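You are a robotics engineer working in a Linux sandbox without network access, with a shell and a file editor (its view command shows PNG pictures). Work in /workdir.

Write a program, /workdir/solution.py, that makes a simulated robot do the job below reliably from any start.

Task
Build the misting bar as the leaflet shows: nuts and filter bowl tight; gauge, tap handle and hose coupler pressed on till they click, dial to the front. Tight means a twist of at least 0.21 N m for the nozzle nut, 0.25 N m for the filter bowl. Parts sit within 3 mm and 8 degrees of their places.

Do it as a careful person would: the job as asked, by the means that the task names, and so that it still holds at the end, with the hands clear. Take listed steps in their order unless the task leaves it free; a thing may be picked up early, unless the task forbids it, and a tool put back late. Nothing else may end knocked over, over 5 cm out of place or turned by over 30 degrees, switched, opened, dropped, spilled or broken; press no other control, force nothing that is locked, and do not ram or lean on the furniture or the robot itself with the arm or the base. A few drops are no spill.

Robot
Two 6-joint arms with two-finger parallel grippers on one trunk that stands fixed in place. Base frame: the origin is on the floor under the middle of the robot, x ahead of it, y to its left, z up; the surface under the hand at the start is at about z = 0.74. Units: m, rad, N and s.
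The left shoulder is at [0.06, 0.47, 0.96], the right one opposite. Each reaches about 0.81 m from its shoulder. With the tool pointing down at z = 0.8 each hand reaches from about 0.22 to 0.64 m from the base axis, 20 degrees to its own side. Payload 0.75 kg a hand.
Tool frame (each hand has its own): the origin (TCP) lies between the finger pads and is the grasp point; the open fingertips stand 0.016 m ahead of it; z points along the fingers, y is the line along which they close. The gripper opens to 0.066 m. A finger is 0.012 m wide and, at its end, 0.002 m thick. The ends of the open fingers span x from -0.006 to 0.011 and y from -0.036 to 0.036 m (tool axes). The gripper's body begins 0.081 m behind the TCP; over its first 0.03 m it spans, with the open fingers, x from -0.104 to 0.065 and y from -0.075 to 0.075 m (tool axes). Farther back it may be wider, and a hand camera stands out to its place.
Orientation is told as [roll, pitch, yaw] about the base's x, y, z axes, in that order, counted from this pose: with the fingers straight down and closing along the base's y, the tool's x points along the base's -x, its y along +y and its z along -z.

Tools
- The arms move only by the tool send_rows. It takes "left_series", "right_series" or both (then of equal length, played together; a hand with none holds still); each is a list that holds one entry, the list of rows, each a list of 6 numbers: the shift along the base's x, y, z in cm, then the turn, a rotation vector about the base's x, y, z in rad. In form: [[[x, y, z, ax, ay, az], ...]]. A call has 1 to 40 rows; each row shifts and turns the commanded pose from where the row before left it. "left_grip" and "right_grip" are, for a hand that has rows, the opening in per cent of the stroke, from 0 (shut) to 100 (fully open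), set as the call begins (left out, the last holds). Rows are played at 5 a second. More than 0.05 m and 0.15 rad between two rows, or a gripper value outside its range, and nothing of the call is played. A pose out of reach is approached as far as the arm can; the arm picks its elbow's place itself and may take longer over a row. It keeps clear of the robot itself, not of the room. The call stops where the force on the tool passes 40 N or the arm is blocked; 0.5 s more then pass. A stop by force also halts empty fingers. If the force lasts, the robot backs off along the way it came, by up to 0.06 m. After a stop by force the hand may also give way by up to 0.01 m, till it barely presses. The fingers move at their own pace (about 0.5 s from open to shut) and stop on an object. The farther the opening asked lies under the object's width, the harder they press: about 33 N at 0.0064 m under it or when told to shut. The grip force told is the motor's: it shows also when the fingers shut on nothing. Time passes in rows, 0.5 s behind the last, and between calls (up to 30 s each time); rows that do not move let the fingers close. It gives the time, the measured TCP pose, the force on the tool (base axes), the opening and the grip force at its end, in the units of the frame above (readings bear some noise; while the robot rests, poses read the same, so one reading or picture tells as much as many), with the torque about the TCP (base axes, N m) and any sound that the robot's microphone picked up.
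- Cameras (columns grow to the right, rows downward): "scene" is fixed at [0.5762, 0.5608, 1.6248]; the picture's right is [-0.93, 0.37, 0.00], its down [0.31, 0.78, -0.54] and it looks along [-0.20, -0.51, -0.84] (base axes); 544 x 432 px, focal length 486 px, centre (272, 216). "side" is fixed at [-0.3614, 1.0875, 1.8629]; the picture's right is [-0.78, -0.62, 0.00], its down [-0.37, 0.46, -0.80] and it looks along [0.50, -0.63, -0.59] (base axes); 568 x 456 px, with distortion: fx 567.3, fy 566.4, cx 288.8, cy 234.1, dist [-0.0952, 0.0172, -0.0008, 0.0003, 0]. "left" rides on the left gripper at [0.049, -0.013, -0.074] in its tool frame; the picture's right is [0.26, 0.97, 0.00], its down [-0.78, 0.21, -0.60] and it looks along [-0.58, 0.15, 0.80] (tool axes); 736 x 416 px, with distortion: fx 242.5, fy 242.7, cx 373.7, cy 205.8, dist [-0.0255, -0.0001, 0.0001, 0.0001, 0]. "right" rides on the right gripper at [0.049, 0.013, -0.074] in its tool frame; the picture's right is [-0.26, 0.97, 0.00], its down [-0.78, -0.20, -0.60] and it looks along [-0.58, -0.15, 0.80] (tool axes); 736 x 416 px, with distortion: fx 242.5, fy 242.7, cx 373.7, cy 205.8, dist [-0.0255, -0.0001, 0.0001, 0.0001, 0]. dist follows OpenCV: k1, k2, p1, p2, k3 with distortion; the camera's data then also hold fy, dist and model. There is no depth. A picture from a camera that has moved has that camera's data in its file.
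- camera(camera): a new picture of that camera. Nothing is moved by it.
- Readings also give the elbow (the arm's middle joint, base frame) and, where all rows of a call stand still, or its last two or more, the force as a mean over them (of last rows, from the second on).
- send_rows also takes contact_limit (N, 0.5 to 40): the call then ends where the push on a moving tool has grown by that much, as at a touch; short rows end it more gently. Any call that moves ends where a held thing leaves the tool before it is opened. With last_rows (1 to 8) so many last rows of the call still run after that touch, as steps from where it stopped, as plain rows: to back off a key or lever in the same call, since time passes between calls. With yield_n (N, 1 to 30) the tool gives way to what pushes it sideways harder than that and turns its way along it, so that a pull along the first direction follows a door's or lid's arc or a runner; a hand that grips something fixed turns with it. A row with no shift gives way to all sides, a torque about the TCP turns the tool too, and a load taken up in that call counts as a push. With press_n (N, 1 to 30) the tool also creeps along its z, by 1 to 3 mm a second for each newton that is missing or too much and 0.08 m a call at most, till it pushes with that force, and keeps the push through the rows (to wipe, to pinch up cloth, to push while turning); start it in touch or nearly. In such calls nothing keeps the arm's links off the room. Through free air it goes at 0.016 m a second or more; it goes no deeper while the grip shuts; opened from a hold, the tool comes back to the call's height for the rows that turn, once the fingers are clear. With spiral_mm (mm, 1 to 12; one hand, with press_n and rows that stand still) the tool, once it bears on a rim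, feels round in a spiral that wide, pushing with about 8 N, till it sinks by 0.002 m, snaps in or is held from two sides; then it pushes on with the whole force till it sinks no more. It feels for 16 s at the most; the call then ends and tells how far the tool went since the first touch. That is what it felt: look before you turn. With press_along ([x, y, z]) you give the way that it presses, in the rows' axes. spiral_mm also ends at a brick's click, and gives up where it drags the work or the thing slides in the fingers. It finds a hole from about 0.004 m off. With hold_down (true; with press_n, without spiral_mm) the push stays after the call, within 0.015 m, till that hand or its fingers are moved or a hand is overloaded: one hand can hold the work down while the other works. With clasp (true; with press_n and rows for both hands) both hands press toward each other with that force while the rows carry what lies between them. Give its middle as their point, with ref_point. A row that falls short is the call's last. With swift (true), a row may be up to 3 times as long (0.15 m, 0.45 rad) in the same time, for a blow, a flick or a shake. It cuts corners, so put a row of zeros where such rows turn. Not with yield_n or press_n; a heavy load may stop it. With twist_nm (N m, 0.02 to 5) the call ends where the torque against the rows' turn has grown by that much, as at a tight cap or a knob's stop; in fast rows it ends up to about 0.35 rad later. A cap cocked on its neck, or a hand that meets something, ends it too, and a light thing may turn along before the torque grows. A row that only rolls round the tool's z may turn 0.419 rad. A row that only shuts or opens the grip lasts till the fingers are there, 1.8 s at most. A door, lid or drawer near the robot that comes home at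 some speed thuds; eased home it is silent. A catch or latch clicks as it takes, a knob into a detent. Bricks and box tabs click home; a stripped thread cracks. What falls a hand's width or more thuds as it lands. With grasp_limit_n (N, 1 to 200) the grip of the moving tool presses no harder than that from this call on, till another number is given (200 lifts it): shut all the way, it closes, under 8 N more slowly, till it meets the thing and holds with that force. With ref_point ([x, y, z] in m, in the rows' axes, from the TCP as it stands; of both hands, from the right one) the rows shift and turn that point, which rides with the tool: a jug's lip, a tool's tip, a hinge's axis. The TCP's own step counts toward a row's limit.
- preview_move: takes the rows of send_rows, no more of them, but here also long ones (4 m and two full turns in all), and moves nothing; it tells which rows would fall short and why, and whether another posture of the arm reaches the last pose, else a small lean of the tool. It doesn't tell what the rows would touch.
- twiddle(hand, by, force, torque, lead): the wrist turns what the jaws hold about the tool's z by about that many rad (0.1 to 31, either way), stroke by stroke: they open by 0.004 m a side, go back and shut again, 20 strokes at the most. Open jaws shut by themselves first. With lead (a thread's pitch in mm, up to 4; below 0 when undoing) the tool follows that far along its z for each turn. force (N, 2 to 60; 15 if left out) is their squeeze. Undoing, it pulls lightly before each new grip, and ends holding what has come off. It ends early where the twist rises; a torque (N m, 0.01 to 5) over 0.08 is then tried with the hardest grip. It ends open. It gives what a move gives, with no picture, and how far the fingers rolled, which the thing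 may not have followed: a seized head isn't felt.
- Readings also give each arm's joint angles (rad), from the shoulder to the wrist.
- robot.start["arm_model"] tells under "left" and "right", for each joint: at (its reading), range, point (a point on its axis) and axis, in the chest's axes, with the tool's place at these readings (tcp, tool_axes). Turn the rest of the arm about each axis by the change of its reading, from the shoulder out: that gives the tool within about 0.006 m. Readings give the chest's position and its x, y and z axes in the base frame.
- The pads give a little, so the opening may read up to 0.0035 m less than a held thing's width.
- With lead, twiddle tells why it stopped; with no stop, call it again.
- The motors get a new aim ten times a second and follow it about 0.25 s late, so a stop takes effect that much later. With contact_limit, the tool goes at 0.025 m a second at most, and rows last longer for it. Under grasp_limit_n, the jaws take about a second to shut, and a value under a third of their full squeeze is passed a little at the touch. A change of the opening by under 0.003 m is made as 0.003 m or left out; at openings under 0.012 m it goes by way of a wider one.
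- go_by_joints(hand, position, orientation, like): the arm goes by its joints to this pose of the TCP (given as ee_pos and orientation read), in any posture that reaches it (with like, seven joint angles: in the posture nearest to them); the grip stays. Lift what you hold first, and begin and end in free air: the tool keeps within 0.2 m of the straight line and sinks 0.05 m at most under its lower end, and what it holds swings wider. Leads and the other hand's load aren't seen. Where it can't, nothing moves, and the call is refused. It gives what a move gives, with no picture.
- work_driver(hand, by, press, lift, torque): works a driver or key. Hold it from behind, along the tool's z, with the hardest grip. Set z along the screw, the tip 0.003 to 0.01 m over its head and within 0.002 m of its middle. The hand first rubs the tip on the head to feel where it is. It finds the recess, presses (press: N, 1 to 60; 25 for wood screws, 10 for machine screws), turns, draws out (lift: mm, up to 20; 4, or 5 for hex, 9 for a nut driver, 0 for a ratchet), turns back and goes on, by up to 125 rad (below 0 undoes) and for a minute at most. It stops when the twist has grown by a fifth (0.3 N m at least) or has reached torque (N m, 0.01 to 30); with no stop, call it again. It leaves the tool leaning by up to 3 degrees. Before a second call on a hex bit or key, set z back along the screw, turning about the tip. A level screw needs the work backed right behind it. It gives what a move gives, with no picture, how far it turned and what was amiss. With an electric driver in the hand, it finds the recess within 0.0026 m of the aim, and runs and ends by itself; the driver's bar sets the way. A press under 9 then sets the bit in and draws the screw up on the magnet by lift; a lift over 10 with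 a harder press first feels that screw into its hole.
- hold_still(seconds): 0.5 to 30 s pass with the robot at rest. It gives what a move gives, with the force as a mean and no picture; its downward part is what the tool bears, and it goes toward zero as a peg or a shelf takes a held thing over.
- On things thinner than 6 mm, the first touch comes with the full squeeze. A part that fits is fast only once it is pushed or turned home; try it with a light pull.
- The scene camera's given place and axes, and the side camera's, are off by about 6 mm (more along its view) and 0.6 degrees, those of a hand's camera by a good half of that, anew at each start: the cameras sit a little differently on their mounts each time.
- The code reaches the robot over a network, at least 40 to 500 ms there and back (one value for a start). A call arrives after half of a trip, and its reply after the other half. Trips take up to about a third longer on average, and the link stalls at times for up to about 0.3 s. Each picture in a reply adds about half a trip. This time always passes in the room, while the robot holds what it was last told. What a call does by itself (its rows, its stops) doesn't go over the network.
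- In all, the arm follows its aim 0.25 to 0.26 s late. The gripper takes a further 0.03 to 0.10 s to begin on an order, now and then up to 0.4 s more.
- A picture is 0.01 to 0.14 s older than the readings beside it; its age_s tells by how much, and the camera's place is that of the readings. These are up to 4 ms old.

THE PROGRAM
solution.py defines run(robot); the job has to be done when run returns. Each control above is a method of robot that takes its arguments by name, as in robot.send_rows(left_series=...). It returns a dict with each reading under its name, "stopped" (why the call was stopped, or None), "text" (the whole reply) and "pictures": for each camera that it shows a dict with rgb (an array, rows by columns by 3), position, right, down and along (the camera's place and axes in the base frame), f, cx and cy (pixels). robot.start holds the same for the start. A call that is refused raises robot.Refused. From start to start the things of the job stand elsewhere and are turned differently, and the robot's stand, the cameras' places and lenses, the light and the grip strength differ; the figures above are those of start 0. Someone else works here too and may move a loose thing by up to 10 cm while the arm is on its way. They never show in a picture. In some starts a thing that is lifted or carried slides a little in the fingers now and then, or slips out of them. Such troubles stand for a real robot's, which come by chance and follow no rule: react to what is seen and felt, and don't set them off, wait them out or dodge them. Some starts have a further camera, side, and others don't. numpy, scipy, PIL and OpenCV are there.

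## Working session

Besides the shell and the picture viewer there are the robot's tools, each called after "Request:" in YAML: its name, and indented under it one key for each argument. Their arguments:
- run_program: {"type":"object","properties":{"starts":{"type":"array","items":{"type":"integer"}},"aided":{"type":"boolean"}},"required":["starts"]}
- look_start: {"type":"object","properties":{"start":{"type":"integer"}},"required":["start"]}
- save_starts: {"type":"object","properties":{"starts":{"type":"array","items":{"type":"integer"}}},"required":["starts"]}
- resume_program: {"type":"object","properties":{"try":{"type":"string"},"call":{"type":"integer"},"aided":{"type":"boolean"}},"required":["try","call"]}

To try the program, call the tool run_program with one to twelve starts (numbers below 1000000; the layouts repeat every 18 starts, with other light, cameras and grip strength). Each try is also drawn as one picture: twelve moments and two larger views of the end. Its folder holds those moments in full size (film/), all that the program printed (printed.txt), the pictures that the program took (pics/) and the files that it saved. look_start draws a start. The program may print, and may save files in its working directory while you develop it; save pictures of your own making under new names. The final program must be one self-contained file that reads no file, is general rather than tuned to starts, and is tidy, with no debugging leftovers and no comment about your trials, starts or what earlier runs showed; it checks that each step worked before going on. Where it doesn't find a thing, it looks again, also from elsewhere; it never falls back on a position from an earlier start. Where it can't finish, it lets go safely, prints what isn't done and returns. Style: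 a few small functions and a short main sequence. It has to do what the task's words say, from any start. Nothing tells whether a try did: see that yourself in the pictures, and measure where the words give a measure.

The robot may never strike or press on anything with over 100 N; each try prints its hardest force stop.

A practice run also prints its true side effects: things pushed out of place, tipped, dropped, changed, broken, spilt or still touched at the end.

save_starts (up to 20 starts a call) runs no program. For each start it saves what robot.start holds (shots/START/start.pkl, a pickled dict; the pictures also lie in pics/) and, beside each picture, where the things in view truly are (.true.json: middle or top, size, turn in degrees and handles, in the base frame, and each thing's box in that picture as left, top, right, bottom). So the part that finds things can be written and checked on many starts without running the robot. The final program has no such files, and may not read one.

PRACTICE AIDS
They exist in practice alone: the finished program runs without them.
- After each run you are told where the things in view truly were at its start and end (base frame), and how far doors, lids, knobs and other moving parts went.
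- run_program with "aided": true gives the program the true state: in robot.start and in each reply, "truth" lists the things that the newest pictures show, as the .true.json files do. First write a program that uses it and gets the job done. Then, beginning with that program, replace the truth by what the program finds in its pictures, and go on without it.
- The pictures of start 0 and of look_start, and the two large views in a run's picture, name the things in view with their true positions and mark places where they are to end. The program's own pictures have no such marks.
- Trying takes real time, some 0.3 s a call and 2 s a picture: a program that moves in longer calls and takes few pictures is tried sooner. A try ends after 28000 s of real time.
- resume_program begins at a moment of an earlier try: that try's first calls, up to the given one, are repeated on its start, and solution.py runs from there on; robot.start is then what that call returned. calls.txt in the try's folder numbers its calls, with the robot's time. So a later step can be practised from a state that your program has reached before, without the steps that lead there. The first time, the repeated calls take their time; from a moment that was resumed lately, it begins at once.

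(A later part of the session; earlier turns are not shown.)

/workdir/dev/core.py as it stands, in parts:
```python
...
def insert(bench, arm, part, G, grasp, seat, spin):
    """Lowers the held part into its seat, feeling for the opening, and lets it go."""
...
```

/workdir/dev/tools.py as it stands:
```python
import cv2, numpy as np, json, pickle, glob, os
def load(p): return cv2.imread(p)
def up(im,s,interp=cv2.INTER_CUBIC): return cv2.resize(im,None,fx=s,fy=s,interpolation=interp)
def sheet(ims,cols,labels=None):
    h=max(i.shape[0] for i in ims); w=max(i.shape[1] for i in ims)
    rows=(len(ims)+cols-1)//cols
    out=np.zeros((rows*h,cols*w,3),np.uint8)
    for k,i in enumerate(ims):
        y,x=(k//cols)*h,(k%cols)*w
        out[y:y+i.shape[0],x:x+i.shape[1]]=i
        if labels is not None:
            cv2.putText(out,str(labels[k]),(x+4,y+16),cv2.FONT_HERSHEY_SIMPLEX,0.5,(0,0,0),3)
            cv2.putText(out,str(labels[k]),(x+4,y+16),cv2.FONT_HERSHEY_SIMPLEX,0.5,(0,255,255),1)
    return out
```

View /workdir/tmp/a.png

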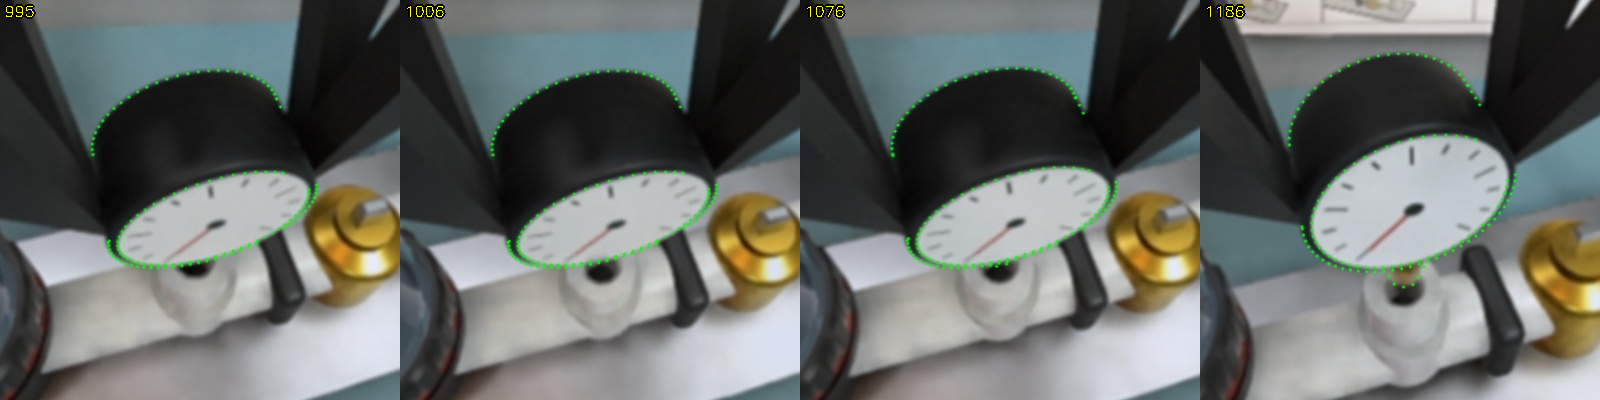

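```bash
cd /workdir; awk '($1>=1260 && $1<=1280) || ($1>=1304 && $1<=1319)' runs/025_start0/trace.txt | grep -v -e look -e fit| cut -c1-170; for s in 2 13; do echo; echo $s; grep -v -e found -e turned -e 'in hand' -e survey runs/025_start$s/notes.txt | grep -v 'sighted.*True' | sed 's/ real.*//' | awk '{ if ($2=="sunk,") printf " %s", $4; else if ($2!="==") printf "\n%s", substr($0,1,150)}'; done
```

```text
1260 r 3  e [0.2 1.0 0.9] [3 -0 3] z 69.8 w 9.7 F [-1.5 -1.0 1.4] T [-0.01 -0.10 -0.01] 
1261 r 3  e [0.0 0.7 0.1] [3 -0 2] z 68.2 w 9.7 F [-0.2 -0.4 1.3] T [0.00 0.13 0.02] 
1261 ##    sunk, left [0.2]
1262 r 2  e [0.4 -0.9 1.9] [1 2 0] z 66.4 w 23.8 F [-0.2 -0.2 0.9] T [-0.08 0.03 0.03] 
1263 r 4  e [0.1 0.4 1.0] [4 -2 -3] z 95.4 w 23.8 F [0.2 0.3 -2.4] T [0.06 -0.05 -0.02] 
1264 ##    sighted 0.36 True [-0.6 0.1 -0.8 -1.5 -9.0 9.4] z [47.9]
1265 r 20  e [-1.1 0.2 -0.7] [2 10 -0] z 98.8 w 23.8 F [0.8 -0.2 1.4] T [-0.05 0.09 0.01] 
1266 r 2  e [-1.0 0.8 1.1] [1 6 1] z 96.9 w 0.0 F [0.2 0.2 1.0] T [0.00 0.11 -0.04] 
1267 r 3  e [-1.3 0.4 -0.1] [-0 9 1] z 84.1 w 0.0 F [1.0 0.5 1.2] T [-0.02 0.05 -0.01] 
1268 r 1  e [1.3 -0.9 1.0] [2 0 1] z 83.1 w 0.0 F [0.3 0.1 0.9] T [-0.01 -0.10 -0.02] 
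1269 r 1  e [0.2 0.4 0.0] [-0 -3 0] z 84.0 w 0.0 F [-4.4 -2.9 0.4] T [0.00 -0.11 -0.01] 
1270 r 3  e [0.0 0.2 -0.7] [-1 -2 1] z 82.8 w 0.0 F [0.0 -0.4 1.6] T [0.00 0.07 0.02] 
1271 r 3  e [-0.3 -0.0 -1.0] [-2 0 1] z 81.1 w 0.0 F [0.7 0.4 1.5] T [-0.01 0.09 -0.02] 
1272 r 3  e [-0.9 -0.2 -0.7] [-2 -1 -1] z 78.8 w 0.0 F [1.0 0.5 1.3] T [-0.01 0.11 0.01] 
1273 r 3  e [-0.8 -0.2 -1.8] [-1 2 1] z 77.9 w 0.0 F [1.1 0.3 4.0] T [-0.04 0.19 0.04] 
1274 r 4 p10 e [-0.7 -0.0 0.4] [1 3 1] z 77.7 w 0.0 F [5.0 2.7 12.9] T [0.00 0.10 -0.03] 
1275 r 4 p15 e [-0.7 0.0 0.4] [0 5 1] z 77.7 w 0.0 F [5.6 2.8 15.6] T [-0.02 0.09 -0.03] 
1276 r 4 p20 e [-0.7 0.2 0.6] [0 5 1] z 77.5 w 0.0 F [5.5 2.3 17.5] T [-0.06 0.09 -0.03] 
1277 r 4 p25 e [-0.6 -0.1 1.4] [-1 7 2] z 76.7 w 0.0 F [7.5 3.6 19.5] T [-0.02 0.01 -0.02] heard: snap
1278 r 5  e [0.3 0.1 1.0] [4 -1 1] z 97.1 w 0.0 F [0.0 -0.3 -2.0] T [0.00 -0.08 0.00] 
1279 r 2  e [0.6 -0.2 0.1] [6 0 1] z 98.0 w 40.0 F [0.3 0.0 -2.1] T [0.07 -0.07 0.00] 
1280 ##    sighted 0.53 True [0.0 -0.1 -1.6 -10.3 32.9 13.9] z [47.1]
1280 ## == STEP 17 hose coupler real 2376 cpu 305
1280 ## hose coupler direct right cost 0.0 lean 0 w [28.0] [-114.8 -380.0 0.0] tilt 0 dir 82 yaw -0 -> [-7.8 -201.7 46.0] tilt 0 dir 138 yaw 58
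1304 r 5  e [0.6 -0.5 1.4] [-0 -4 -0] z 107.2 w 42.8 F [-0.8 0.7 -1.7] T [-0.02 -0.11 -0.02] 
1305 ##    sighted 0.58 True [0.5 0.1 0.0 -2.6 -8.0 0.0] z [45.2]
1306 r 12  e [0.1 -1.6 0.1] [4 -0 1] z 118.9 w 42.8 F [-0.2 -0.1 0.3] T [-0.01 0.09 -0.02] 
1307 r 2  e [0.3 -1.2 0.7] [4 -0 1] z 118.3 w 0.0 F [0.1 -0.3 1.1] T [-0.06 0.08 0.04] 
1308 r 3  e [-0.4 -1.5 -1.4] [3 3 1] z 106.4 w 0.0 F [0.9 0.2 2.0] T [-0.03 0.07 0.02] 
1309 r 1  e [-0.2 -0.0 0.5] [1 -3 -1] z 104.5 w 0.0 F [0.2 -0.5 1.5] T [-0.03 0.06 0.01] 
1310 r 3  e [0.1 0.2 -0.1] [2 -3 -1] z 103.1 w 0.0 F [0.7 0.9 1.3] T [-0.07 0.05 -0.01] 
1311 r 3  e [-0.0 -0.2 0.7] [-5 1 2] z 100.2 w 0.0 F [1.1 0.5 1.2] T [-0.06 0.08 0.04] 
1312 r 3  e [-0.1 0.1 -0.2] [-6 2 3] z 99.1 w 0.0 F [0.5 0.4 2.7] T [-0.03 0.10 0.02] 
1313 r 4 p10 e [-0.1 0.3 0.2] [-4 3 3] z 98.8 w 0.0 F [0.6 0.7 11.1] T [0.01 0.03 -0.05] 
1314 r 4 p15 e [0.1 0.5 0.3] [-3 2 3] z 98.7 w 0.0 F [1.8 1.1 15.3] T [0.01 0.03 -0.03] 
1315 r 4 p20 e [0.2 0.7 0.2] [-0 5 1] z 98.8 w 0.0 F [1.8 1.3 17.4] T [0.06 0.03 -0.01] 
1316 r 4 p25 e [0.5 0.9 1.2] [-1 3 1] z 97.8 w 0.0 F [4.3 2.1 18.7] T [-0.05 0.04 -0.04] heard: snap
1317 r 4  e [0.2 1.0 1.4] [3 -3 3] z 117.6 w 0.0 F [0.1 0.3 -1.8] T [0.08 -0.08 -0.01] 
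1318 r 2  e [0.1 1.2 0.6] [2 -1 4] z 118.4 w 40.0 F [0.1 0.7 -2.0] T [0.05 -0.11 0.00] 
1319 ##    sighted 0.52 True [0.3 0.0 0.0 2.3 1.7 -0.0] z [44.4]

2

22 bands ['orange nozzle', 'blue nozzle', 'orange nozzle', 'blue nozzle'] cpu 53
22 tip strainer direct left cost 0.1 lean 0 w [18.9] [-148.8 242.9 0.0] tilt 0 dir 23 yaw -45 -> [0.0 211.8 40.5] tilt 0 dir 0 yaw -30 [0.9]
51 tip strainer direct left cost 0.2 lean 12 w [18.9] [17.1 321.0 0.0] tilt 0 dir 145 yaw -60 -> [-0.1 153.9 40.5] tilt 0 dir 82 yaw -45 [1.0]
82 tip strainer direct left cost 0.5 lean 24 w [18.9] [101.3 264.0 0.0] tilt 0 dir -173 yaw -30 -> [-0.5 95.6 40.5] tilt 0 dir 66 yaw -45 [17.3] [1.9]
123 tip strainer direct left cost 1.2 lean 34 w [18.9] [-20.6 306.6 3.5] tilt 50 dir 92 yaw 92 -> [-0.2 37.7 40.5] tilt 0 dir 74 yaw -45 [2.2]
157 orange nozzle direct left cost 0.1 lean 0 w [12.9] [-171.0 391.0 0.0] tilt 0 dir -24 yaw -30 -> [0.1 211.4 62.6] tilt 0 dir 83 yaw -30 [1.0]
183 blue nozzle direct left cost 0.5 lean 24 w [12.9] [105.4 312.1 0.0] tilt 0 dir -169 yaw -30 -> [-0.4 153.8 62.6] tilt 0 dir 77 yaw -45 [0.8]
208 orange nozzle direct left cost 1.0 lean 24 w [12.9] [-176.0 350.0 0.0] tilt 0 dir -64 yaw -30 -> [-0.2 95.9 62.6] tilt 0 dir 76 yaw 105 [1.2]
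231 blue nozzle detour left cost 9.8 lean 120 w [12.9] [23.9 365.4 11.3] tilt 104 dir 88 yaw -92 -> [-162.1 162.1 11.2] tilt 103 dir -80 yaw 100
256 blue nozzle direct right cost 5.5 lean 64 w [12.9] [-161.7 161.8 11.0] tilt 102 dir -80 yaw -80 -> [-0.7 37.1 62.6] tilt 0 dir 82 yaw -15 [2.4]
283    sighted 0.00 0.0 [0.6 0.7 1.3 -4.2 -2.6 0.0] z [63.4]
283 SETBACK the blue nozzle does not sit in its place
291 nozzle nut direct left cost 0.1 lean 0 w [31.0] [-180.3 290.1 0.0] tilt 0 dir 19 yaw -45 -> [0.1 211.4 55.5] tilt 0 dir 80 yaw -30 [0.6]
326 screw left lean 0 yaws 1.36 -3.46
383 nozzle nut direct left cost 0.1 lean 12 w [31.0] [-60.8 393.1 0.0] tilt 0 dir -167 yaw -30 -> [-1.2 153.9 55.5] tilt 0 dir 79 yaw -45 [0.3]
411 screw left lean 12 yaws 0.63 -2.20
486 nozzle nut direct left cost 0.5 lean 24 w [31.0] [105.1 372.1 0.0] tilt 0 dir -172 yaw -15 -> [-12.9 96.8 55.5] tilt 0 dir 73 yaw -58 [0.7]
521 screw left lean 24 yaws 0.21 -1.88
618 nozzle nut direct left cost 1.1 lean 24 w [31.0] [-4.8 402.1 0.0] tilt 0 dir 172 yaw -45 -> [-33.5 44.6 55.5] tilt 0 dir 105 yaw -53
620 SETBACK the nozzle nut is not where it was seen
627 nozzle nut direct left cost 1.5 lean 34 w [31.0] [46.3 382.1 0.0] tilt 0 dir 146 yaw -105 -> [-33.5 44.6 55.5] tilt 0 dir 105 yaw -53 [0.6]
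661 screw right lean 12 yaws 2.20 -0.52
742 sealing ring direct right cost 0.0 lean 0 w [4.0] [-30.0 -300.0 9.6] tilt 0 dir 63 yaw -1 -> [-37.9 -32.6 63.5] tilt 0 dir 108 yaw 40 [1.0]
769 filter screen direct right cost 0.0 lean 0 w [25.0] [25.4 -462.3 -7.5] tilt 0 dir -3 yaw -16 -> [-37.2 -32.3 46.8] tilt 0 dir 113 yaw 40 [-0.6]
800 filter bowl direct right cost 0.0 lean 0 w [46.2] [-170.9 -287.1 0.0] tilt 0 dir 70 yaw 15 -> [-37.3 -32.3 57.5] tilt 0 dir 114 yaw 40 [1.4]
841 screw right lean 0 yaws 2.62 -2.20
913 gauge detour right cost 8.8 lean 57 w [41.4] [-39.3 -338.7 11.5] tilt 90 dir -21 yaw 159 -> [-29.9 -385.2 3.7] tilt 0 dir 0 yaw -60
932 SETBACK the gauge does not get down
951 gauge detour right cost 8.8 lean 57 w [41.4] [-36.4 -335.3 10.4] tilt 89 dir -26 yaw 154 -> [-29.9 -385.2 3.7] tilt 0 dir 0 yaw -60
973 SETBACK the gauge does not get down
995 gauge detour right cost 33.2 lean 90 w [41.4] [-36.4 -331.7 10.1] tilt 88 dir -31 yaw 149 -> [-154.5 -118.9 10.8] tilt 90 dir -100 yaw 80
1018 gauge detour right cost 6.0 lean 57 w [41.4] [-154.9 -119.9 11.2] tilt 90 dir -101 yaw 79 -> [-29.9 -385.2 3.7] tilt 0 dir 0 yaw -60
1035 SETBACK the gauge does not get down
1053    sighted 0.00 0.0 [0.1 0.2 0.0 4.6 -4.4 -3.8] z [44.0]
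1053 gauge detour right cost 5.5 lean 57 w [41.4] [-156.3 -118.4 10.2] tilt 88 dir -95 yaw 85 -> [-29.9 -385.2 3.7] tilt 0 dir 0 yaw -60
1081 gauge direct right cost 0.1 lean 0 w [41.4] [-29.6 -385.6 4.1] tilt 1 dir 125 yaw -60 -> [-24.9 -102.5 44.0] tilt 0 dir 118 yaw 10 [-0.4]
1121 tap handle direct right cost 0.3 lean 0 w [9.0] [-115.0 -290.0 0.0] tilt 0 dir 77 yaw 6 -> [-14.6 -156.2 50.5] tilt 0 dir 118 yaw 10 [-0.5]
1157 hose coupler direct right cost 2.5 lean 50 w [28.0] [-158.3 -376.2 14.2] tilt 89 dir 0 yaw 0 -> [-5.0 -209.3 46.0] tilt 0 dir 118 yaw 130 [0.6]
1207 END True
13

22 bands ['orange nozzle', 'blue nozzle', 'orange nozzle', 'blue nozzle'] cpu 61
22 tip strainer direct left cost 0.1 lean 12 w [18.9] [-14.9 409.3 0.0] tilt 0 dir -156 yaw -30 -> [0.0 211.8 40.5] tilt 0 dir 0 yaw -45 [1.0]
52 tip strainer direct left cost 0.5 lean 24 w [18.9] [87.3 261.0 0.0] tilt 0 dir -167 yaw -30 -> [-0.3 153.9 40.5] tilt 0 dir -176 yaw -45
54 SETBACK the tip strainer is not where it was seen
61    sighted 0.00 0.0 [-0.0 0.0 -0.0 -0.0 -0.1 0.0] z [39.9]
61 tip strainer direct left cost 1.0 lean 24 w [18.9] [-161.1 245.9 0.0] tilt 0 dir -57 yaw -60 -> [0.1 154.4 40.5] tilt 0 dir 3 yaw 90 [2.3]
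90 tip strainer direct left cost 1.5 lean 34 w [18.9] [34.3 391.2 0.0] tilt 0 dir -165 yaw -120 -> [-0.7 95.4 40.5] tilt 0 dir 26 yaw -45 [2.8]
119 tip strainer direct left cost 8.9 lean 57 w [18.9] [80.2 145.2 5.9] tilt 80 dir 88 yaw -94 -> [-0.4 37.9 40.5] tilt 0 dir 51 yaw 150 [20.7] [20.4] [19.2] [16.9] [17.3] [3.0]
203 orange nozzle direct left cost 0.1 lean 12 w [12.9] [-108.9 233.9 0.0] tilt 0 dir -171 yaw -45 -> [-0.5 210.4 62.6] tilt 0 dir 75 yaw -45 [2.0]
228 blue nozzle direct left cost 0.8 lean 24 w [12.9] [-71.8 250.9 0.0] tilt 0 dir -69 yaw -90 -> [-0.4 154.0 62.6] tilt 0 dir 76 yaw -45 [1.1]
249 orange nozzle direct left cost 1.5 lean 34 w [12.9] [-133.0 415.2 0.0] tilt 0 dir -109 yaw -15 -> [-0.3 96.3 62.6] tilt 0 dir 76 yaw 105
257 SETBACK the orange nozzle was missed
264 orange nozzle direct left cost 2.7 lean 42 w [12.9] [-139.0 416.6 1.8] tilt 42 dir 166 yaw -3 -> [0.7 95.1 62.6] tilt 0 dir 77 yaw 120 [0.7]
286 blue nozzle direct left cost 6.2 lean 64 w [12.9] [-123.5 366.0 11.7] tilt 105 dir 91 yaw 91 -> [-0.4 37.2 62.6] tilt 0 dir 75 yaw -30
297 SETBACK the blue nozzle does not show in the hand as it was taken
315 blue nozzle direct left cost 6.4 lean 64 w [12.9] [-123.2 365.1 11.3] tilt 103 dir 89 yaw 89 -> [0.9 36.7 62.6] tilt 0 dir 77 yaw -30
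326 SETBACK the blue nozzle does not show in the hand as it was taken
343 blue nozzle direct left cost 6.5 lean 57 w [12.9] [-119.6 364.8 11.3] tilt 103 dir 93 yaw -87 -> [0.5 37.4 62.6] tilt 0 dir 80 yaw 150 [1.6]
365 nozzle nut direct left cost 0.1 lean 12 w [31.0] [-64.9 402.0 0.0] tilt 0 dir -21 yaw -30 -> [0.3 210.4 55.5] tilt 0 dir 80 yaw -45 [0.1]
399 screw left lean 0 yaws 1.36 -3.46
450 nozzle nut direct left cost 0.5 lean 24 w [31.0] [82.8 429.6 0.0] tilt 0 dir -4 yaw -15 -> [-2.5 153.4 55.5] tilt 0 dir 82 yaw -45 [0.5]
483 screw left lean 24 yaws 0.31 -1.88
579 nozzle nut direct left cost 1.2 lean 24 w [31.0] [97.6 326.1 0.0] tilt 0 dir -30 yaw -0 -> [-10.5 97.0 55.5] tilt 0 dir 92 yaw -43 [0.4]
610 screw right lean 12 yaws 1.78 -0.21
702    sighted 0.00 0.0 [0.1 -0.1 0.0 3.1 2.7 -0.0] z [54.3]
702 SETBACK the nozzle nut does not sit in its place
710 screw right lean 0 yaws 2.93 -1.88
737 nozzle nut direct left cost 2.0 lean 34 w [31.0] [-176.0 408.1 0.0] tilt 0 dir -85 yaw -150 -> [-42.7 36.2 55.5] tilt 0 dir 89 yaw -50 [16.4] [0.5]
784 screw right lean 0 yaws 2.83 -1.99
837 sealing ring direct right cost 0.0 lean 0 w [4.0] [-29.9 -300.0 9.5] tilt 0 dir 148 yaw 0 -> [-30.5 -36.1 63.5] tilt 0 dir 83 yaw 40 [0.4]
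859 filter screen direct right cost 0.0 lean 0 w [25.0] [78.3 -490.1 -7.5] tilt 0 dir -174 yaw -15 -> [-31.1 -36.1 46.8] tilt 0 dir 87 yaw 40 [-0.6]
882 filter bowl direct right cost 0.0 lean 0 w [46.2] [-177.8 -313.6 0.0] tilt 0 dir 75 yaw 15 -> [-31.4 -36.0 57.5] tilt 0 dir 88 yaw 40 [-0.2]
919 screw right lean 0 yaws 2.72 -2.09
968 gauge direct right cost 0.0 lean 0 w [41.4] [-30.5 -385.1 3.9] tilt 0 dir 179 yaw 0 -> [-19.3 -105.2 44.0] tilt 0 dir 84 yaw 10 [-0.5]
1012 tap handle detour right cost 33.8 lean 90 w [43.3] [-89.6 -300.7 7.3] tilt 94 dir -169 yaw 11 -> [-154.2 10.1 8.0] tilt 98 dir -120 yaw 60
1033 tap handle detour right cost 11.2 lean 57 w [43.3] [-154.5 10.5 9.2] tilt 101 dir -120 yaw 61 -> [-160.5 -147.2 1.5] tilt 14 dir -80 yaw 100
1053 tap handle direct right cost 0.1 lean 0 w [9.0] [-160.1 -147.1 0.2] tilt 2 dir -96 yaw -80 -> [-10.0 -160.4 50.5] tilt 0 dir 88 yaw 10 [0.4]
1085 hose coupler direct right cost 3.2 lean 50 w [28.0] [-90.2 -351.5 14.2] tilt 88 dir -131 yaw -131 -> [-1.1 -213.3 46.0] tilt 0 dir 87 yaw 130 [0.5]
1130 END True
```

```bash
cd /workdir; for s in 4 8 15; do echo; echo $s; grep -v -e found -e turned -e 'in hand' -e survey runs/025_start$s/notes.txt | grep -v 'sighted.*True' | sed 's/ real.*//' | awk '{ if ($2=="sunk,") printf " %s", $4; else if ($2!="==") printf "\n%s", substr($0,1,150)}'; done; echo; grep -h found runs/025_start4/notes.txt | grep nozzle | cut -c1-100; for s in 4 8 13 15; do grep -B3 'does not show' runs/025_start$s/trace.txt | head -8 | cut -c1-120; done
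```

```text
4

22 bands ['orange nozzle', 'blue nozzle', 'orange nozzle', 'orange nozzle'] cpu 46
22 tip strainer direct left cost 0.0 lean 0 w [18.9] [-149.1 360.0 0.0] tilt 0 dir -115 yaw -30 -> [0.0 211.8 40.5] tilt 0 dir 0 yaw -30 [1.6]
54 tip strainer direct left cost 0.0 lean 0 w [18.9] [-135.1 439.3 0.0] tilt 0 dir -91 yaw -15 -> [-0.4 154.1 40.5] tilt 0 dir 63 yaw -45 [0.9]
84 tip strainer direct left cost 0.1 lean 0 w [18.9] [-149.0 313.0 0.0] tilt 0 dir -74 yaw -45 -> [-0.4 95.9 40.5] tilt 0 dir 38 yaw -45 [0.3]
114 tip strainer direct left cost 0.3 lean 12 w [18.9] [-116.0 252.9 0.0] tilt 0 dir -45 yaw -75 -> [-0.4 37.6 40.5] tilt 0 dir 34 yaw -45 [1.0]
147 orange nozzle direct left cost 0.1 lean 12 w [12.9] [-176.1 436.1 0.0] tilt 0 dir 38 yaw -15 -> [-0.3 211.7 62.6] tilt 0 dir 46 yaw -30 [0.3]
169 blue nozzle direct left cost 0.1 lean 0 w [12.9] [-169.1 389.1 0.0] tilt 0 dir -85 yaw -30 -> [-0.4 153.8 62.6] tilt 0 dir 52 yaw -45
181 SETBACK the blue nozzle does not show in the hand as it was taken
198    sighted 0.00 0.0 [-0.0 0.0 -0.0 0.0 0.0 -0.0] z [62.1]
198 blue nozzle direct left cost 0.2 lean 12 w [12.9] [-168.2 392.6 0.0] tilt 0 dir -129 yaw -30 -> [-0.3 154.1 62.6] tilt 0 dir 53 yaw 0
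216 SETBACK the left hand does not get to its place
232    sighted 0.00 0.0 [0.0 0.0 -0.1 0.1 -0.0 0.0] z [62.0]
232 blue nozzle direct left cost 0.6 lean 12 w [12.9] [-168.6 393.1 0.0] tilt 0 dir -75 yaw 75 -> [-0.7 154.5 62.6] tilt 0 dir 50 yaw -45 [1.1]
257 orange nozzle direct left cost 0.7 lean 24 w [12.9] [90.3 343.1 0.0] tilt 0 dir 156 yaw 0 -> [-0.5 95.9 62.6] tilt 0 dir 52 yaw -45 [0.8]
314 SETBACK no orange nozzle is to be seen
348 SETBACK no orange nozzle is to be seen
382 SETBACK no orange nozzle is to be seen
416 SETBACK no orange nozzle is to be seen
450 SETBACK no orange nozzle is to be seen
450 ABORT setbacks
8

22 bands ['orange nozzle', 'blue nozzle', 'orange nozzle', 'blue nozzle'] cpu 63
22 tip strainer direct left cost 0.0 lean 0 w [18.9] [-190.0 317.0 0.0] tilt 0 dir -61 yaw -15 -> [0.0 211.8 40.5] tilt 0 dir 0 yaw -30 [0.1]
50 tip strainer direct left cost 0.0 lean 0 w [18.9] [-187.1 392.1 0.0] tilt 0 dir -11 yaw 0 -> [-0.8 154.1 40.5] tilt 0 dir 66 yaw -30
61 SETBACK the tip strainer does not show in the hand as it was taken
80    sighted 0.00 0.0 [-0.0 -0.0 -0.2 -0.6 0.3 -0.0] z [39.7]
80 tip strainer direct left cost 0.1 lean 12 w [18.9] [-185.5 391.6 0.0] tilt 0 dir -158 yaw 0 -> [-1.1 153.9 40.5] tilt 0 dir 77 yaw -30
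93 SETBACK the tip strainer does not show in the hand as it was taken
110    sighted 0.00 0.0 [-0.0 -0.0 -0.4 -1.1 0.5 0.0] z [39.5]
110 tip strainer direct left cost 0.4 lean 12 w [18.9] [-92.9 314.8 0.0] tilt 0 dir -135 yaw -90 -> [-1.3 154.0 40.5] tilt 0 dir 71 yaw -30
124 SETBACK the tip strainer does not show in the hand as it was taken
140    sighted 0.00 0.0 [0.1 -0.1 3.2 -0.9 3.6 -0.0] z [43.1]
140 tip strainer direct left cost 0.6 lean 24 w [18.9] [-186.8 391.3 0.0] tilt 0 dir -148 yaw 0 -> [-0.5 153.8 40.5] tilt 0 dir 78 yaw -90
153 SETBACK the tip strainer does not show in the hand as it was taken
173    sighted 0.00 0.0 [-0.0 -0.0 -0.6 -1.4 0.3 -0.0] z [39.3]
173 tip strainer direct left cost 0.8 lean 0 w [18.9] [-185.3 389.5 0.0] tilt 0 dir -136 yaw 0 -> [-0.8 154.2 40.5] tilt 0 dir 61 yaw -30
185 SETBACK the tip strainer does not show in the hand as it was taken
204    sighted 0.00 0.0 [-0.0 -0.0 -0.3 -1.5 1.1 0.0] z [39.6]
204 tip strainer direct left cost 0.9 lean 12 w [18.9] [-186.5 389.5 0.0] tilt 0 dir -133 yaw 0 -> [-1.3 154.1 40.5] tilt 0 dir 60 yaw -30
218 SETBACK the tip strainer does not show in the hand as it was taken
236    sighted 0.00 0.0 [-0.0 -0.0 -0.2 -0.7 0.3 -0.0] z [39.7]
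236 tip strainer direct left cost 1.0 lean 24 w [18.9] [-94.3 315.3 0.0] tilt 0 dir -170 yaw -90 -> [-1.0 154.1 40.5] tilt 0 dir 59 yaw -30 [0.9]
265 tip strainer direct left cost 1.0 lean 0 w [18.9] [-186.2 389.0 0.0] tilt 0 dir -138 yaw 0 -> [-1.5 96.2 40.5] tilt 0 dir 88 yaw -30
280 SETBACK the tip strainer does not show in the hand as it was taken
280 ABORT setbacks
15

22 bands ['orange nozzle', 'blue nozzle', 'orange nozzle', 'blue nozzle'] cpu 57
22 tip strainer direct left cost 0.1 lean 12 w [18.9] [-182.4 251.9 0.0] tilt 0 dir -9 yaw -45 -> [0.0 211.8 40.5] tilt 0 dir 0 yaw -30 [0.9]
49 tip strainer direct left cost 0.5 lean 12 w [18.9] [28.2 423.3 0.0] tilt 0 dir -163 yaw -15 -> [-0.2 154.2 40.5] tilt 0 dir 113 yaw -45 [1.1]
79 tip strainer direct left cost 0.8 lean 24 w [18.9] [93.2 245.0 0.0] tilt 0 dir -162 yaw -30 -> [-0.3 96.2 40.5] tilt 0 dir 90 yaw -45 [1.6]
108 tip strainer direct left cost 2.1 lean 34 w [18.9] [-174.1 382.1 0.0] tilt 0 dir -22 yaw -15 -> [-0.0 38.1 40.5] tilt 0 dir 63 yaw 120 [18.5] [3.6] [3.5] [3.1] [3.2] [2.7]
208 orange nozzle direct left cost 1.5 lean 42 w [12.9] [17.5 325.6 1.9] tilt 43 dir -88 yaw 92 -> [-0.5 211.2 62.6] tilt 0 dir 35 yaw 75
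224 SETBACK the orange nozzle does not show in the hand as it was taken
241    sighted 0.00 0.0 [0.0 0.0 0.0 0.0 -0.0 -0.0] z [62.1]
241 orange nozzle direct left cost 2.0 lean 42 w [12.9] [19.2 326.0 2.0] tilt 43 dir -84 yaw -84 -> [0.1 211.6 62.6] tilt 0 dir 29 yaw -105 [0.5]
262 blue nozzle direct left cost 0.5 lean 24 w [12.9] [97.9 395.2 0.0] tilt 0 dir 145 yaw -15 -> [-0.1 153.8 62.6] tilt 0 dir 19 yaw -45 [0.8]
286 orange nozzle detour left cost 5.5 lean 77 w [12.9] [-154.6 324.8 11.2] tilt 103 dir -156 yaw -156 -> [-166.6 5.5 2.0] tilt 43 dir -40 yaw -40
307 orange nozzle direct right cost 1.0 lean 42 w [12.9] [-165.2 4.1 1.9] tilt 42 dir -40 yaw -40 -> [-1.1 95.9 62.6] tilt 0 dir 20 yaw 45 [0.4]
336 blue nozzle direct left cost 2.0 lean 34 w [12.9] [34.4 374.0 0.0] tilt 0 dir 156 yaw -90 -> [0.3 37.7 62.6] tilt 0 dir 8 yaw -45 [1.1]
362 nozzle nut direct left cost 0.1 lean 12 w [31.0] [-14.8 423.2 0.0] tilt 0 dir 134 yaw -15 -> [0.1 212.0 55.5] tilt 0 dir 68 yaw -30 [0.5]
395 screw left lean 0 yaws 1.47 -3.35
444 nozzle nut direct left cost 0.3 lean 12 w [31.0] [-64.9 402.1 0.0] tilt 0 dir 141 yaw -15 -> [-7.8 153.6 55.5] tilt 0 dir 64 yaw -44
461 SETBACK the left hand does not get to its place
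480 nozzle nut direct left cost 0.5 lean 24 w [31.0] [106.8 349.1 0.0] tilt 0 dir -151 yaw -15 -> [-7.6 154.0 55.5] tilt 0 dir 63 yaw -44 [0.5]
512 screw left lean 12 yaws 0.42 -1.78
612 SETBACK the left hand does not get to its place
619    sighted 0.00 0.0 [0.0 0.1 0.6 1.6 -0.9 -0.0] z [56.1]
619 nozzle nut direct left cost 0.8 lean 24 w [31.0] [-106.0 235.0 0.0] tilt 0 dir -84 yaw -75 -> [-7.3 153.4 55.5] tilt 0 dir 69 yaw -44 [24.0] [24.0] [24.1] [24.1] [23.9] [11.6] [24.0] [23.9] [11.7]
734 SETBACK the nozzle nut does not go in
754    sighted 0.00 0.0 [0.0 0.0 0.0 0.0 0.0 -0.0] z [55.5]
754 nozzle nut direct left cost 0.8 lean 12 w [31.0] [-66.2 402.0 0.0] tilt 0 dir -111 yaw -15 -> [-7.3 153.4 55.5] tilt 0 dir 69 yaw 166 [23.6] [23.7] [23.7] [1.1]
818    sighted 0.00 0.0 [-0.0 0.0 0.0 -0.6 -0.8 -0.0] z [55.5]
818 SETBACK the nozzle nut does not sit in its place
825    sighted 0.00 0.0 [-0.0 0.1 0.2 2.6 0.3 0.0] z [55.6]
825 nozzle nut direct left cost 1.0 lean 24 w [31.0] [-106.3 234.5 0.0] tilt 0 dir -155 yaw -90 -> [-7.3 153.4 55.5] tilt 0 dir 69 yaw 91 [17.0]
861 SETBACK the left hand does not get to its place
880    sighted 0.00 0.0 [0.0 0.0 0.0 0.0 -0.0 -0.0] z [55.5]
880 nozzle nut direct left cost 1.1 lean 12 w [31.0] [-105.0 233.6 0.0] tilt 0 dir -174 yaw -45 -> [-7.3 153.4 55.5] tilt 0 dir 69 yaw -44 [24.0] [24.0] [7.2] [6.5] [9.5] [6.2] [23.9] [6.7] [38.5]
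1031 SETBACK the nozzle nut does not go in
1031 ABORT setbacks
22 found nozzle nut 649 [55.4 402.3 0.0] tilt 0 dir 166 yaw -0
22 found nozzle nut 580 [-172.5 241.9 0.0] tilt 0 dir -4 yaw 0
22 found nozzle nut 553 [-4.9 402.1 0.0] tilt 0 dir 140 yaw -0
22 found nozzle nut 417 [-64.8 402.1 0.0] tilt 0 dir -178 yaw -0
22 found orange nozzle 186 [90.3 343.1 0.0] tilt 0 dir 156 yaw 0
22 found orange nozzle 180 [-176.1 436.1 0.0] tilt 0 dir 38 yaw -0
22 found blue nozzle 170 [-169.1 389.1 0.0] tilt 0 dir -85 yaw 0
22 found blue nozzle 159 [91.3 232.9 0.0] tilt 0 dir -168 yaw 0
198 found blue nozzle 157 [-168.2 392.6 0.0] tilt 0 dir -129 yaw -0
232 found blue nozzle 161 [-168.6 393.1 0.0] tilt 0 dir -75 yaw -0
181    fit blue nozzle share 0.06 gain 0.38 good 0.55 [0.2 -0.2 0.1] [-0 -0 -0]
181    fit blue nozzle share 0.06 gain 0.36 good 0.54 [0.0 0.1 0.3] [20 20 0]
181    fit blue nozzle share 0.05 gain 0.36 good 0.54 [-0.0 0.1 0.3] [22 23 0]
181 ## SETBACK the blue nozzle does not show in the hand as it was taken
61    fit tip strainer share 0.16 gain 0.33 good 0.42 [-0.5 0.2 -0.3] [1 -0 -0]
61    fit tip strainer share 0.13 gain 0.31 good 0.40 [-0.8 0.3 -0.7] [12 20 -0]
61    fit tip strainer share 0.11 gain 0.32 good 0.40 [0.2 -0.2 -0.5] [-20 -34 0]
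61 ## SETBACK the tip strainer does not show in the hand as it was taken
--
93    fit tip strainer share 0.18 gain 0.23 good 0.26 [-0.8 -0.0 -0.1] [1 -0 0]
93    fit tip strainer share 0.17 gain 0.21 good 0.26 [-1.2 0.5 -0.2] [13 19 0]
93    fit tip strainer share 0.21 gain 0.23 good 0.25 [-0.4 -0.4 -0.8] [3 -9 2]
297    fit blue nozzle share 0.05 gain 0.37 good 0.57 [0.0 -0.0 -0.1] [-0 -0 0]
297    fit blue nozzle share 0.05 gain 0.37 good 0.57 [0.0 -0.0 -0.1] [-1 -1 0]
297    fit blue nozzle share 0.05 gain 0.37 good 0.57 [0.0 -0.0 -0.0] [-1 -1 0]
297 ## SETBACK the blue nozzle does not show in the hand as it was taken
--
326    fit blue nozzle share 0.05 gain 0.34 good 0.53 [0.0 -0.0 0.2] [0 -0 -0]
326    fit blue nozzle share 0.05 gain 0.34 good 0.54 [0.1 -0.0 0.2] [-1 -1 -0]
326    fit blue nozzle share 0.05 gain 0.34 good 0.53 [0.1 -0.0 0.2] [-1 -1 -0]
224    fit orange nozzle share 0.17 gain 0.61 good 0.64 [0.0 -0.6 0.1] [1 -0 -0]
224    fit orange nozzle share 0.17 gain 0.58 good 0.61 [0.2 -0.0 0.2] [29 -7 0]
224    fit orange nozzle share 0.19 gain 0.60 good 0.62 [0.1 -0.3 0.3] [15 -4 0]
224 ## SETBACK the orange nozzle does not show in the hand as it was taken
```

```bash
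cd /workdir; cat > tmp/w.py <<'E'
"""w.py RUN start:n,start:n,... [cols] [w]  overlays from several starts"""
import sys,glob; sys.path.insert(0,'/workdir/dev')
from tools import *
ims=[];names=[]
for t in sys.argv[2].split(','):
    s,n=t.split(':'); fs=sorted(glob.glob(f'/workdir/runs/{sys.argv[1]}_start{s}/v*.jpg')); f=[f for f in fs if int(f[-8:-4])<=int(n)][-1]
    w=int(sys.argv[4]) if len(sys.argv)>4 else 300
    ims.append(cv2.resize(load(f),(w,w),interpolation=cv2.INTER_AREA)); names.append(s+':'+f[-8:-4])
cv2.imwrite('/workdir/tmp/a.png',sheet(ims,int(sys.argv[3]) if len(sys.argv)>3 else 4,names))
E
python tmp/w.py 025 4:181,8:61,8:93,13:297,15:224,2:283,13:702,15:619 4 380
```

```text
(no output)
```

View /workdir/tmp/a.png

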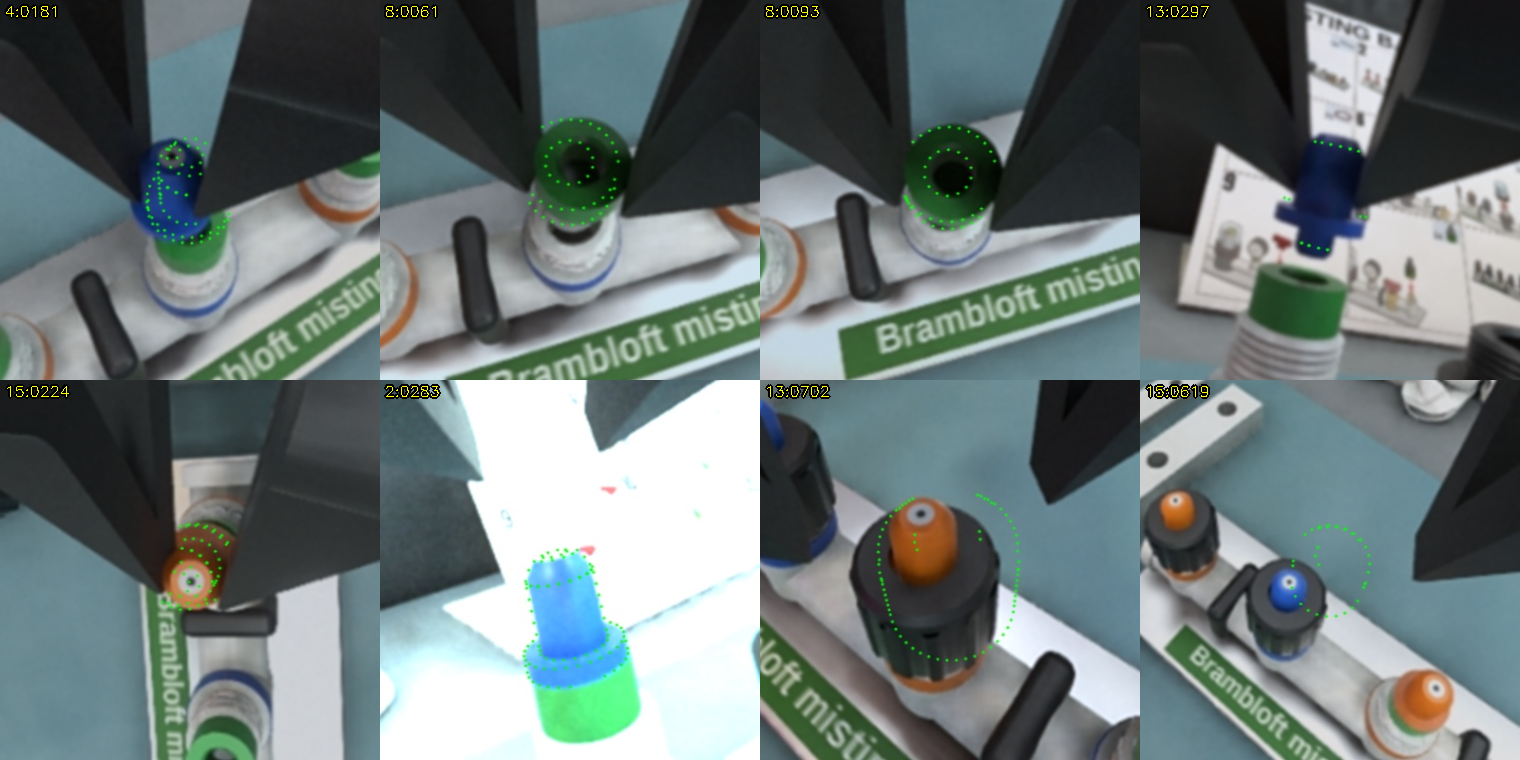

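```bash
cd /workdir; t(){ echo "-- $1"; awk -v a=$2 -v b=$3 '$1>=a && $1<=b' runs/025_start$1/trace.txt | cut -c1-150; }; t 4 209 216; t 15 454 461; t 15 592 613; t 13 249 257
```

```text
-- 4
209 l 1  e [-0.3 -0.5 2.2] [-3 4 0] z 89.0 w 11.7 F [-0.7 0.4 0.8] T [0.06 0.04 -0.02] 
210 l 1  e [-0.6 -0.3 1.2] [-3 2 0] z 90.0 w 11.7 F [-4.2 3.0 0.2] T [0.00 -0.09 0.02] 
211    look bar 0.66 423 [-0.3 0.4] [1.1] cam 0.74
211    fit blue nozzle share 0.38 gain 0.50 good 0.59 [0.2 0.3 0.2] [-4 0 -0]
211    fit blue nozzle share 0.37 gain 0.49 good 0.58 [0.1 0.2 0.9] [-6 -4 -2]
211    fit blue nozzle share 0.37 gain 0.49 good 0.58 [0.1 0.2 0.9] [-6 -4 -2]
211 ##    in hand [-0.1 0.3 -0.3 3.4 0.2 0.7]
212 l 1  e [-0.2 -0.5 1.8] [-1 -1 -3] z 84.2 w 11.7 F [-2.2 0.8 0.1] T [-0.03 -0.06 -0.03] 
213 l 1  e [0.7 1.0 -0.3] [-4 -1 2] z 86.3 w 11.7 F [-3.2 4.2 0.2] T [-0.10 -0.04 0.03] 
214 l 1  e [1.1 1.4 1.4] [0 -1 2] z 84.6 w 11.7 F [0.6 -1.3 0.4] T [0.11 0.02 -0.01] 
215 l 1  e [2.9 -1.3 1.7] [-6 -12 -2] z 84.3 w 11.7 F [0.4 -0.9 -1.2] T [-0.02 -0.09 -0.02] 
216 l 1  e [-2.4 2.2 -6.2] [6 6 1] z 92.2 w 11.7 F [0.0 0.4 -2.2] T [-0.06 -0.02 0.00] 
216 ## SETBACK the left hand does not get to its place
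-- 15
454 l 1  e [1.3 1.4 0.8] [6 -1 -1] z 106.2 w 28.1 F [-0.1 -0.4 0.6] T [0.06 0.03 0.00] 
455 l 1  e [-0.7 -0.7 0.6] [-2 -3 1] z 106.4 w 28.1 F [-3.3 3.6 0.1] T [-0.07 -0.02 -0.01] 
456    look bar 0.65 294 [-4.4 0.2] [20.9] cam 0.74
456    fit nozzle nut share 0.89 gain 0.82 good 0.88 [0.1 -0.6 0.8] [-1 3 0]
456    fit nozzle nut share 0.88 gain 0.82 good 0.88 [0.1 -0.7 0.8] [-2 4 1]
456    fit nozzle nut share 0.89 gain 0.82 good 0.88 [0.1 -0.7 0.8] [-2 4 1]
456 ##    in hand [-0.7 -0.4 -0.7 3.0 1.7 -0.6]
457 l 1  e [-0.1 -0.8 3.8] [-3 -7 -2] z 97.4 w 28.1 F [-1.1 1.7 -0.1] T [-0.06 -0.03 0.01] 
458 l 1  e [1.6 -1.2 0.7] [-5 -5 -3] z 100.6 w 28.1 F [3.0 -3.0 -1.8] T [-0.07 -0.07 0.02] 
459 l 1  e [-1.3 2.5 -10.1] [10 8 4] z 111.3 w 28.1 F [2.2 -1.7 -1.9] T [0.04 0.01 0.01] 
460 l 1  e [-0.2 0.2 2.2] [-1 -2 1] z 99.0 w 28.1 F [-0.6 0.4 0.1] T [-0.01 0.02 0.03] 
461 l 1  e [2.2 -1.6 8.2] [-6 -9 -1] z 93.0 w 28.1 F [2.2 -0.8 0.3] T [0.02 0.06 0.00] 
461 ## SETBACK the left hand does not get to its place
-- 15
592 l 3 p8 e [-4.2 -9.7 7.6] [-13 -6 -20] z 55.3 w 0.0 F [9.0 -5.0 -0.5] T [0.11 0.05 0.05] 
593 l 3 p8 e [-4.3 -8.6 7.5] [-9 -5 -16] z 55.4 w 0.0 F [8.3 -5.1 -0.9] T [0.09 0.08 0.04] 
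594 l 3 p8 e [-3.9 -8.2 7.4] [-14 -9 -14] z 55.5 w 0.0 F [8.5 -5.4 -0.5] T [0.06 0.05 0.02] 
595 l 3 p8 e [-3.8 -7.6 6.7] [-7 -6 -20] z 56.2 w 0.0 F [7.4 -4.2 -2.1] T [-0.03 -0.05 0.00] 
596 l 3 p8 e [-4.3 -7.0 6.3] [-9 -3 -19] z 56.6 w 0.0 F [10.2 -6.7 -1.1] T [0.10 0.08 0.10] 
597 l 3 p8 e [-4.3 -6.7 5.6] [-4 -3 -17] z 57.2 w 0.0 F [9.9 -6.4 -1.3] T [0.08 -0.01 0.07] 
598 l 3 p8 e [-4.7 -6.0 5.4] [-8 -1 -25] z 57.4 w 0.0 F [10.3 -6.8 -1.1] T [0.10 0.05 0.09] 
599 l 3 p8 e [-4.9 -4.7 4.8] [-1 2 -19] z 58.1 w 0.0 F [11.6 -7.6 -0.7] T [0.11 0.10 0.13] 
600 l 3 p8 e [-5.3 -4.2 3.8] [-4 9 -21] z 59.0 w 0.0 F [12.8 -9.6 -1.6] T [0.12 0.07 0.08] 
601 l 3 p8 e [-5.7 -4.1 3.3] [-4 6 -21] z 59.5 w 0.0 F [12.7 -8.8 -1.2] T [0.05 0.02 0.14] 
602 l 3 p8 e [-6.3 -6.9 2.5] [-4 8 -24] z 60.3 w 0.0 F [11.2 -7.2 0.0] T [0.10 0.04 0.08] 
603 l 3 p8 e [-6.4 -7.3 2.2] [-7 7 -22] z 60.7 w 0.0 F [9.4 -5.4 0.6] T [0.12 0.06 0.10] 
604 l 3 p8 e [-5.8 -7.6 2.2] [-8 5 -12] z 60.7 w 0.0 F [8.6 -5.0 1.6] T [0.10 0.10 0.00] 
605 l 3 p8 e [-5.0 -7.7 2.0] [-8 1 -12] z 60.9 w 0.0 F [4.0 -0.5 -0.1] T [-0.02 -0.08 0.01] 
605 ##    turned 1.09 False 0.14
606 l 2  e [-19.2 -26.7 1.4] [-20 11 -47] z 61.5 w 44.7 F [7.1 0.4 1.1] T [0.05 0.12 0.00] 
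607 l 12  e [-0.3 0.7 0.4] [-2 -0 4] z 62.4 w 45.6 F [-4.9 4.3 0.6] T [-0.06 -0.06 -0.01] 
608    look bar 0.08 36 [-4.3 -0.4] [19.4] cam 0.36
609 l 1  e [1.2 -0.8 2.5] [-6 -3 3] z 60.3 w 45.6 F [0.7 -0.9 -2.0] T [-0.05 -0.08 -0.03] 
610 l 1  e [-0.7 1.8 -3.5] [4 4 4] z 66.3 w 45.6 F [-0.2 -1.9 -1.8] T [-0.02 -0.08 -0.07] 
611 l 1  e [0.7 0.5 1.5] [3 -0 -2] z 61.3 w 45.6 F [5.8 -5.3 -1.4] T [0.03 0.03 -0.01] 
612 l 1  e [-2.0 1.8 -9.5] [9 10 -1] z 72.3 w 45.6 F [-1.3 1.5 -1.3] T [-0.08 0.00 -0.03] 
612 ## SETBACK the left hand does not get to its place
613 l 3  e [-2.2 1.7 -10.2] [10 10 -1] z 72.9 w 45.6 F [-1.2 1.6 -1.2] T [-0.07 -0.04 -0.01] 
-- 13
249    look bar 0.67 381 [-0.2 0.5] [0.9] cam 0.75
249    fit blue nozzle share 0.44 gain 0.80 good 0.86 [0.8 -0.0 2.1] [-1 -19 -0]
249 ##    sighted 0.44 True [0.8 -0.0 2.1 -0.6 -19.5 -0.0] z [64.2]
249 ## == STEP 6 orange nozzle real 622 cpu 182
249 ## orange nozzle direct left cost 1.5 lean 34 w [12.9] [-133.0 415.2 0.0] tilt 0 dir -109 yaw -15 -> [-0.3 96.3 62.6] tilt 0 dir 76 yaw 105
250 l 19  e [-0.9 -1.0 -0.7] [5 3 -3] z 54.5 w 27.7 F [0.4 0.1 1.0] T [0.03 0.07 0.03] 
251    look bar 0.00 0 [-0.2 0.5] [0.9] cam 0.68
251    fit orange nozzle share 0.81 gain 0.88 good 0.88 [-0.1 0.0 0.0] [-5 -6 0]
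252 l 3  e [-0.6 1.0 -1.8] [3 1 -3] z 35.0 w 27.7 F [3.5 -1.0 -1.1] T [0.07 0.05 -0.04] 
253 l 1  e [-0.4 0.7 -1.0] [4 3 -2] z 34.2 w 27.7 F [2.7 -2.2 -1.8] T [0.03 0.06 -0.01] 
254    look bar 0.00 0 [-0.2 0.5] [0.9] cam 0.69
254    fit orange nozzle share 0.76 gain 0.85 good 0.85 [-0.0 -0.0 0.2] [-1 -2 0]
255 l 3  e [0.6 0.4 1.2] [1 -1 -1] z 22.0 w 27.7 F [0.7 -0.6 1.7] T [0.04 0.08 -0.01] 
256 l 2  e [-0.1 0.3 1.2] [0 1 -2] z 15.4 w 27.7 F [0.9 0.1 1.4] T [0.02 0.06 0.00] 
257 l 2  e [-0.9 0.2 -0.1] [3 3 -4] z 16.7 w 0.0 F [3.2 -0.9 5.3] T [0.06 0.11 0.00] 
257 ## SETBACK the orange nozzle was missed
```

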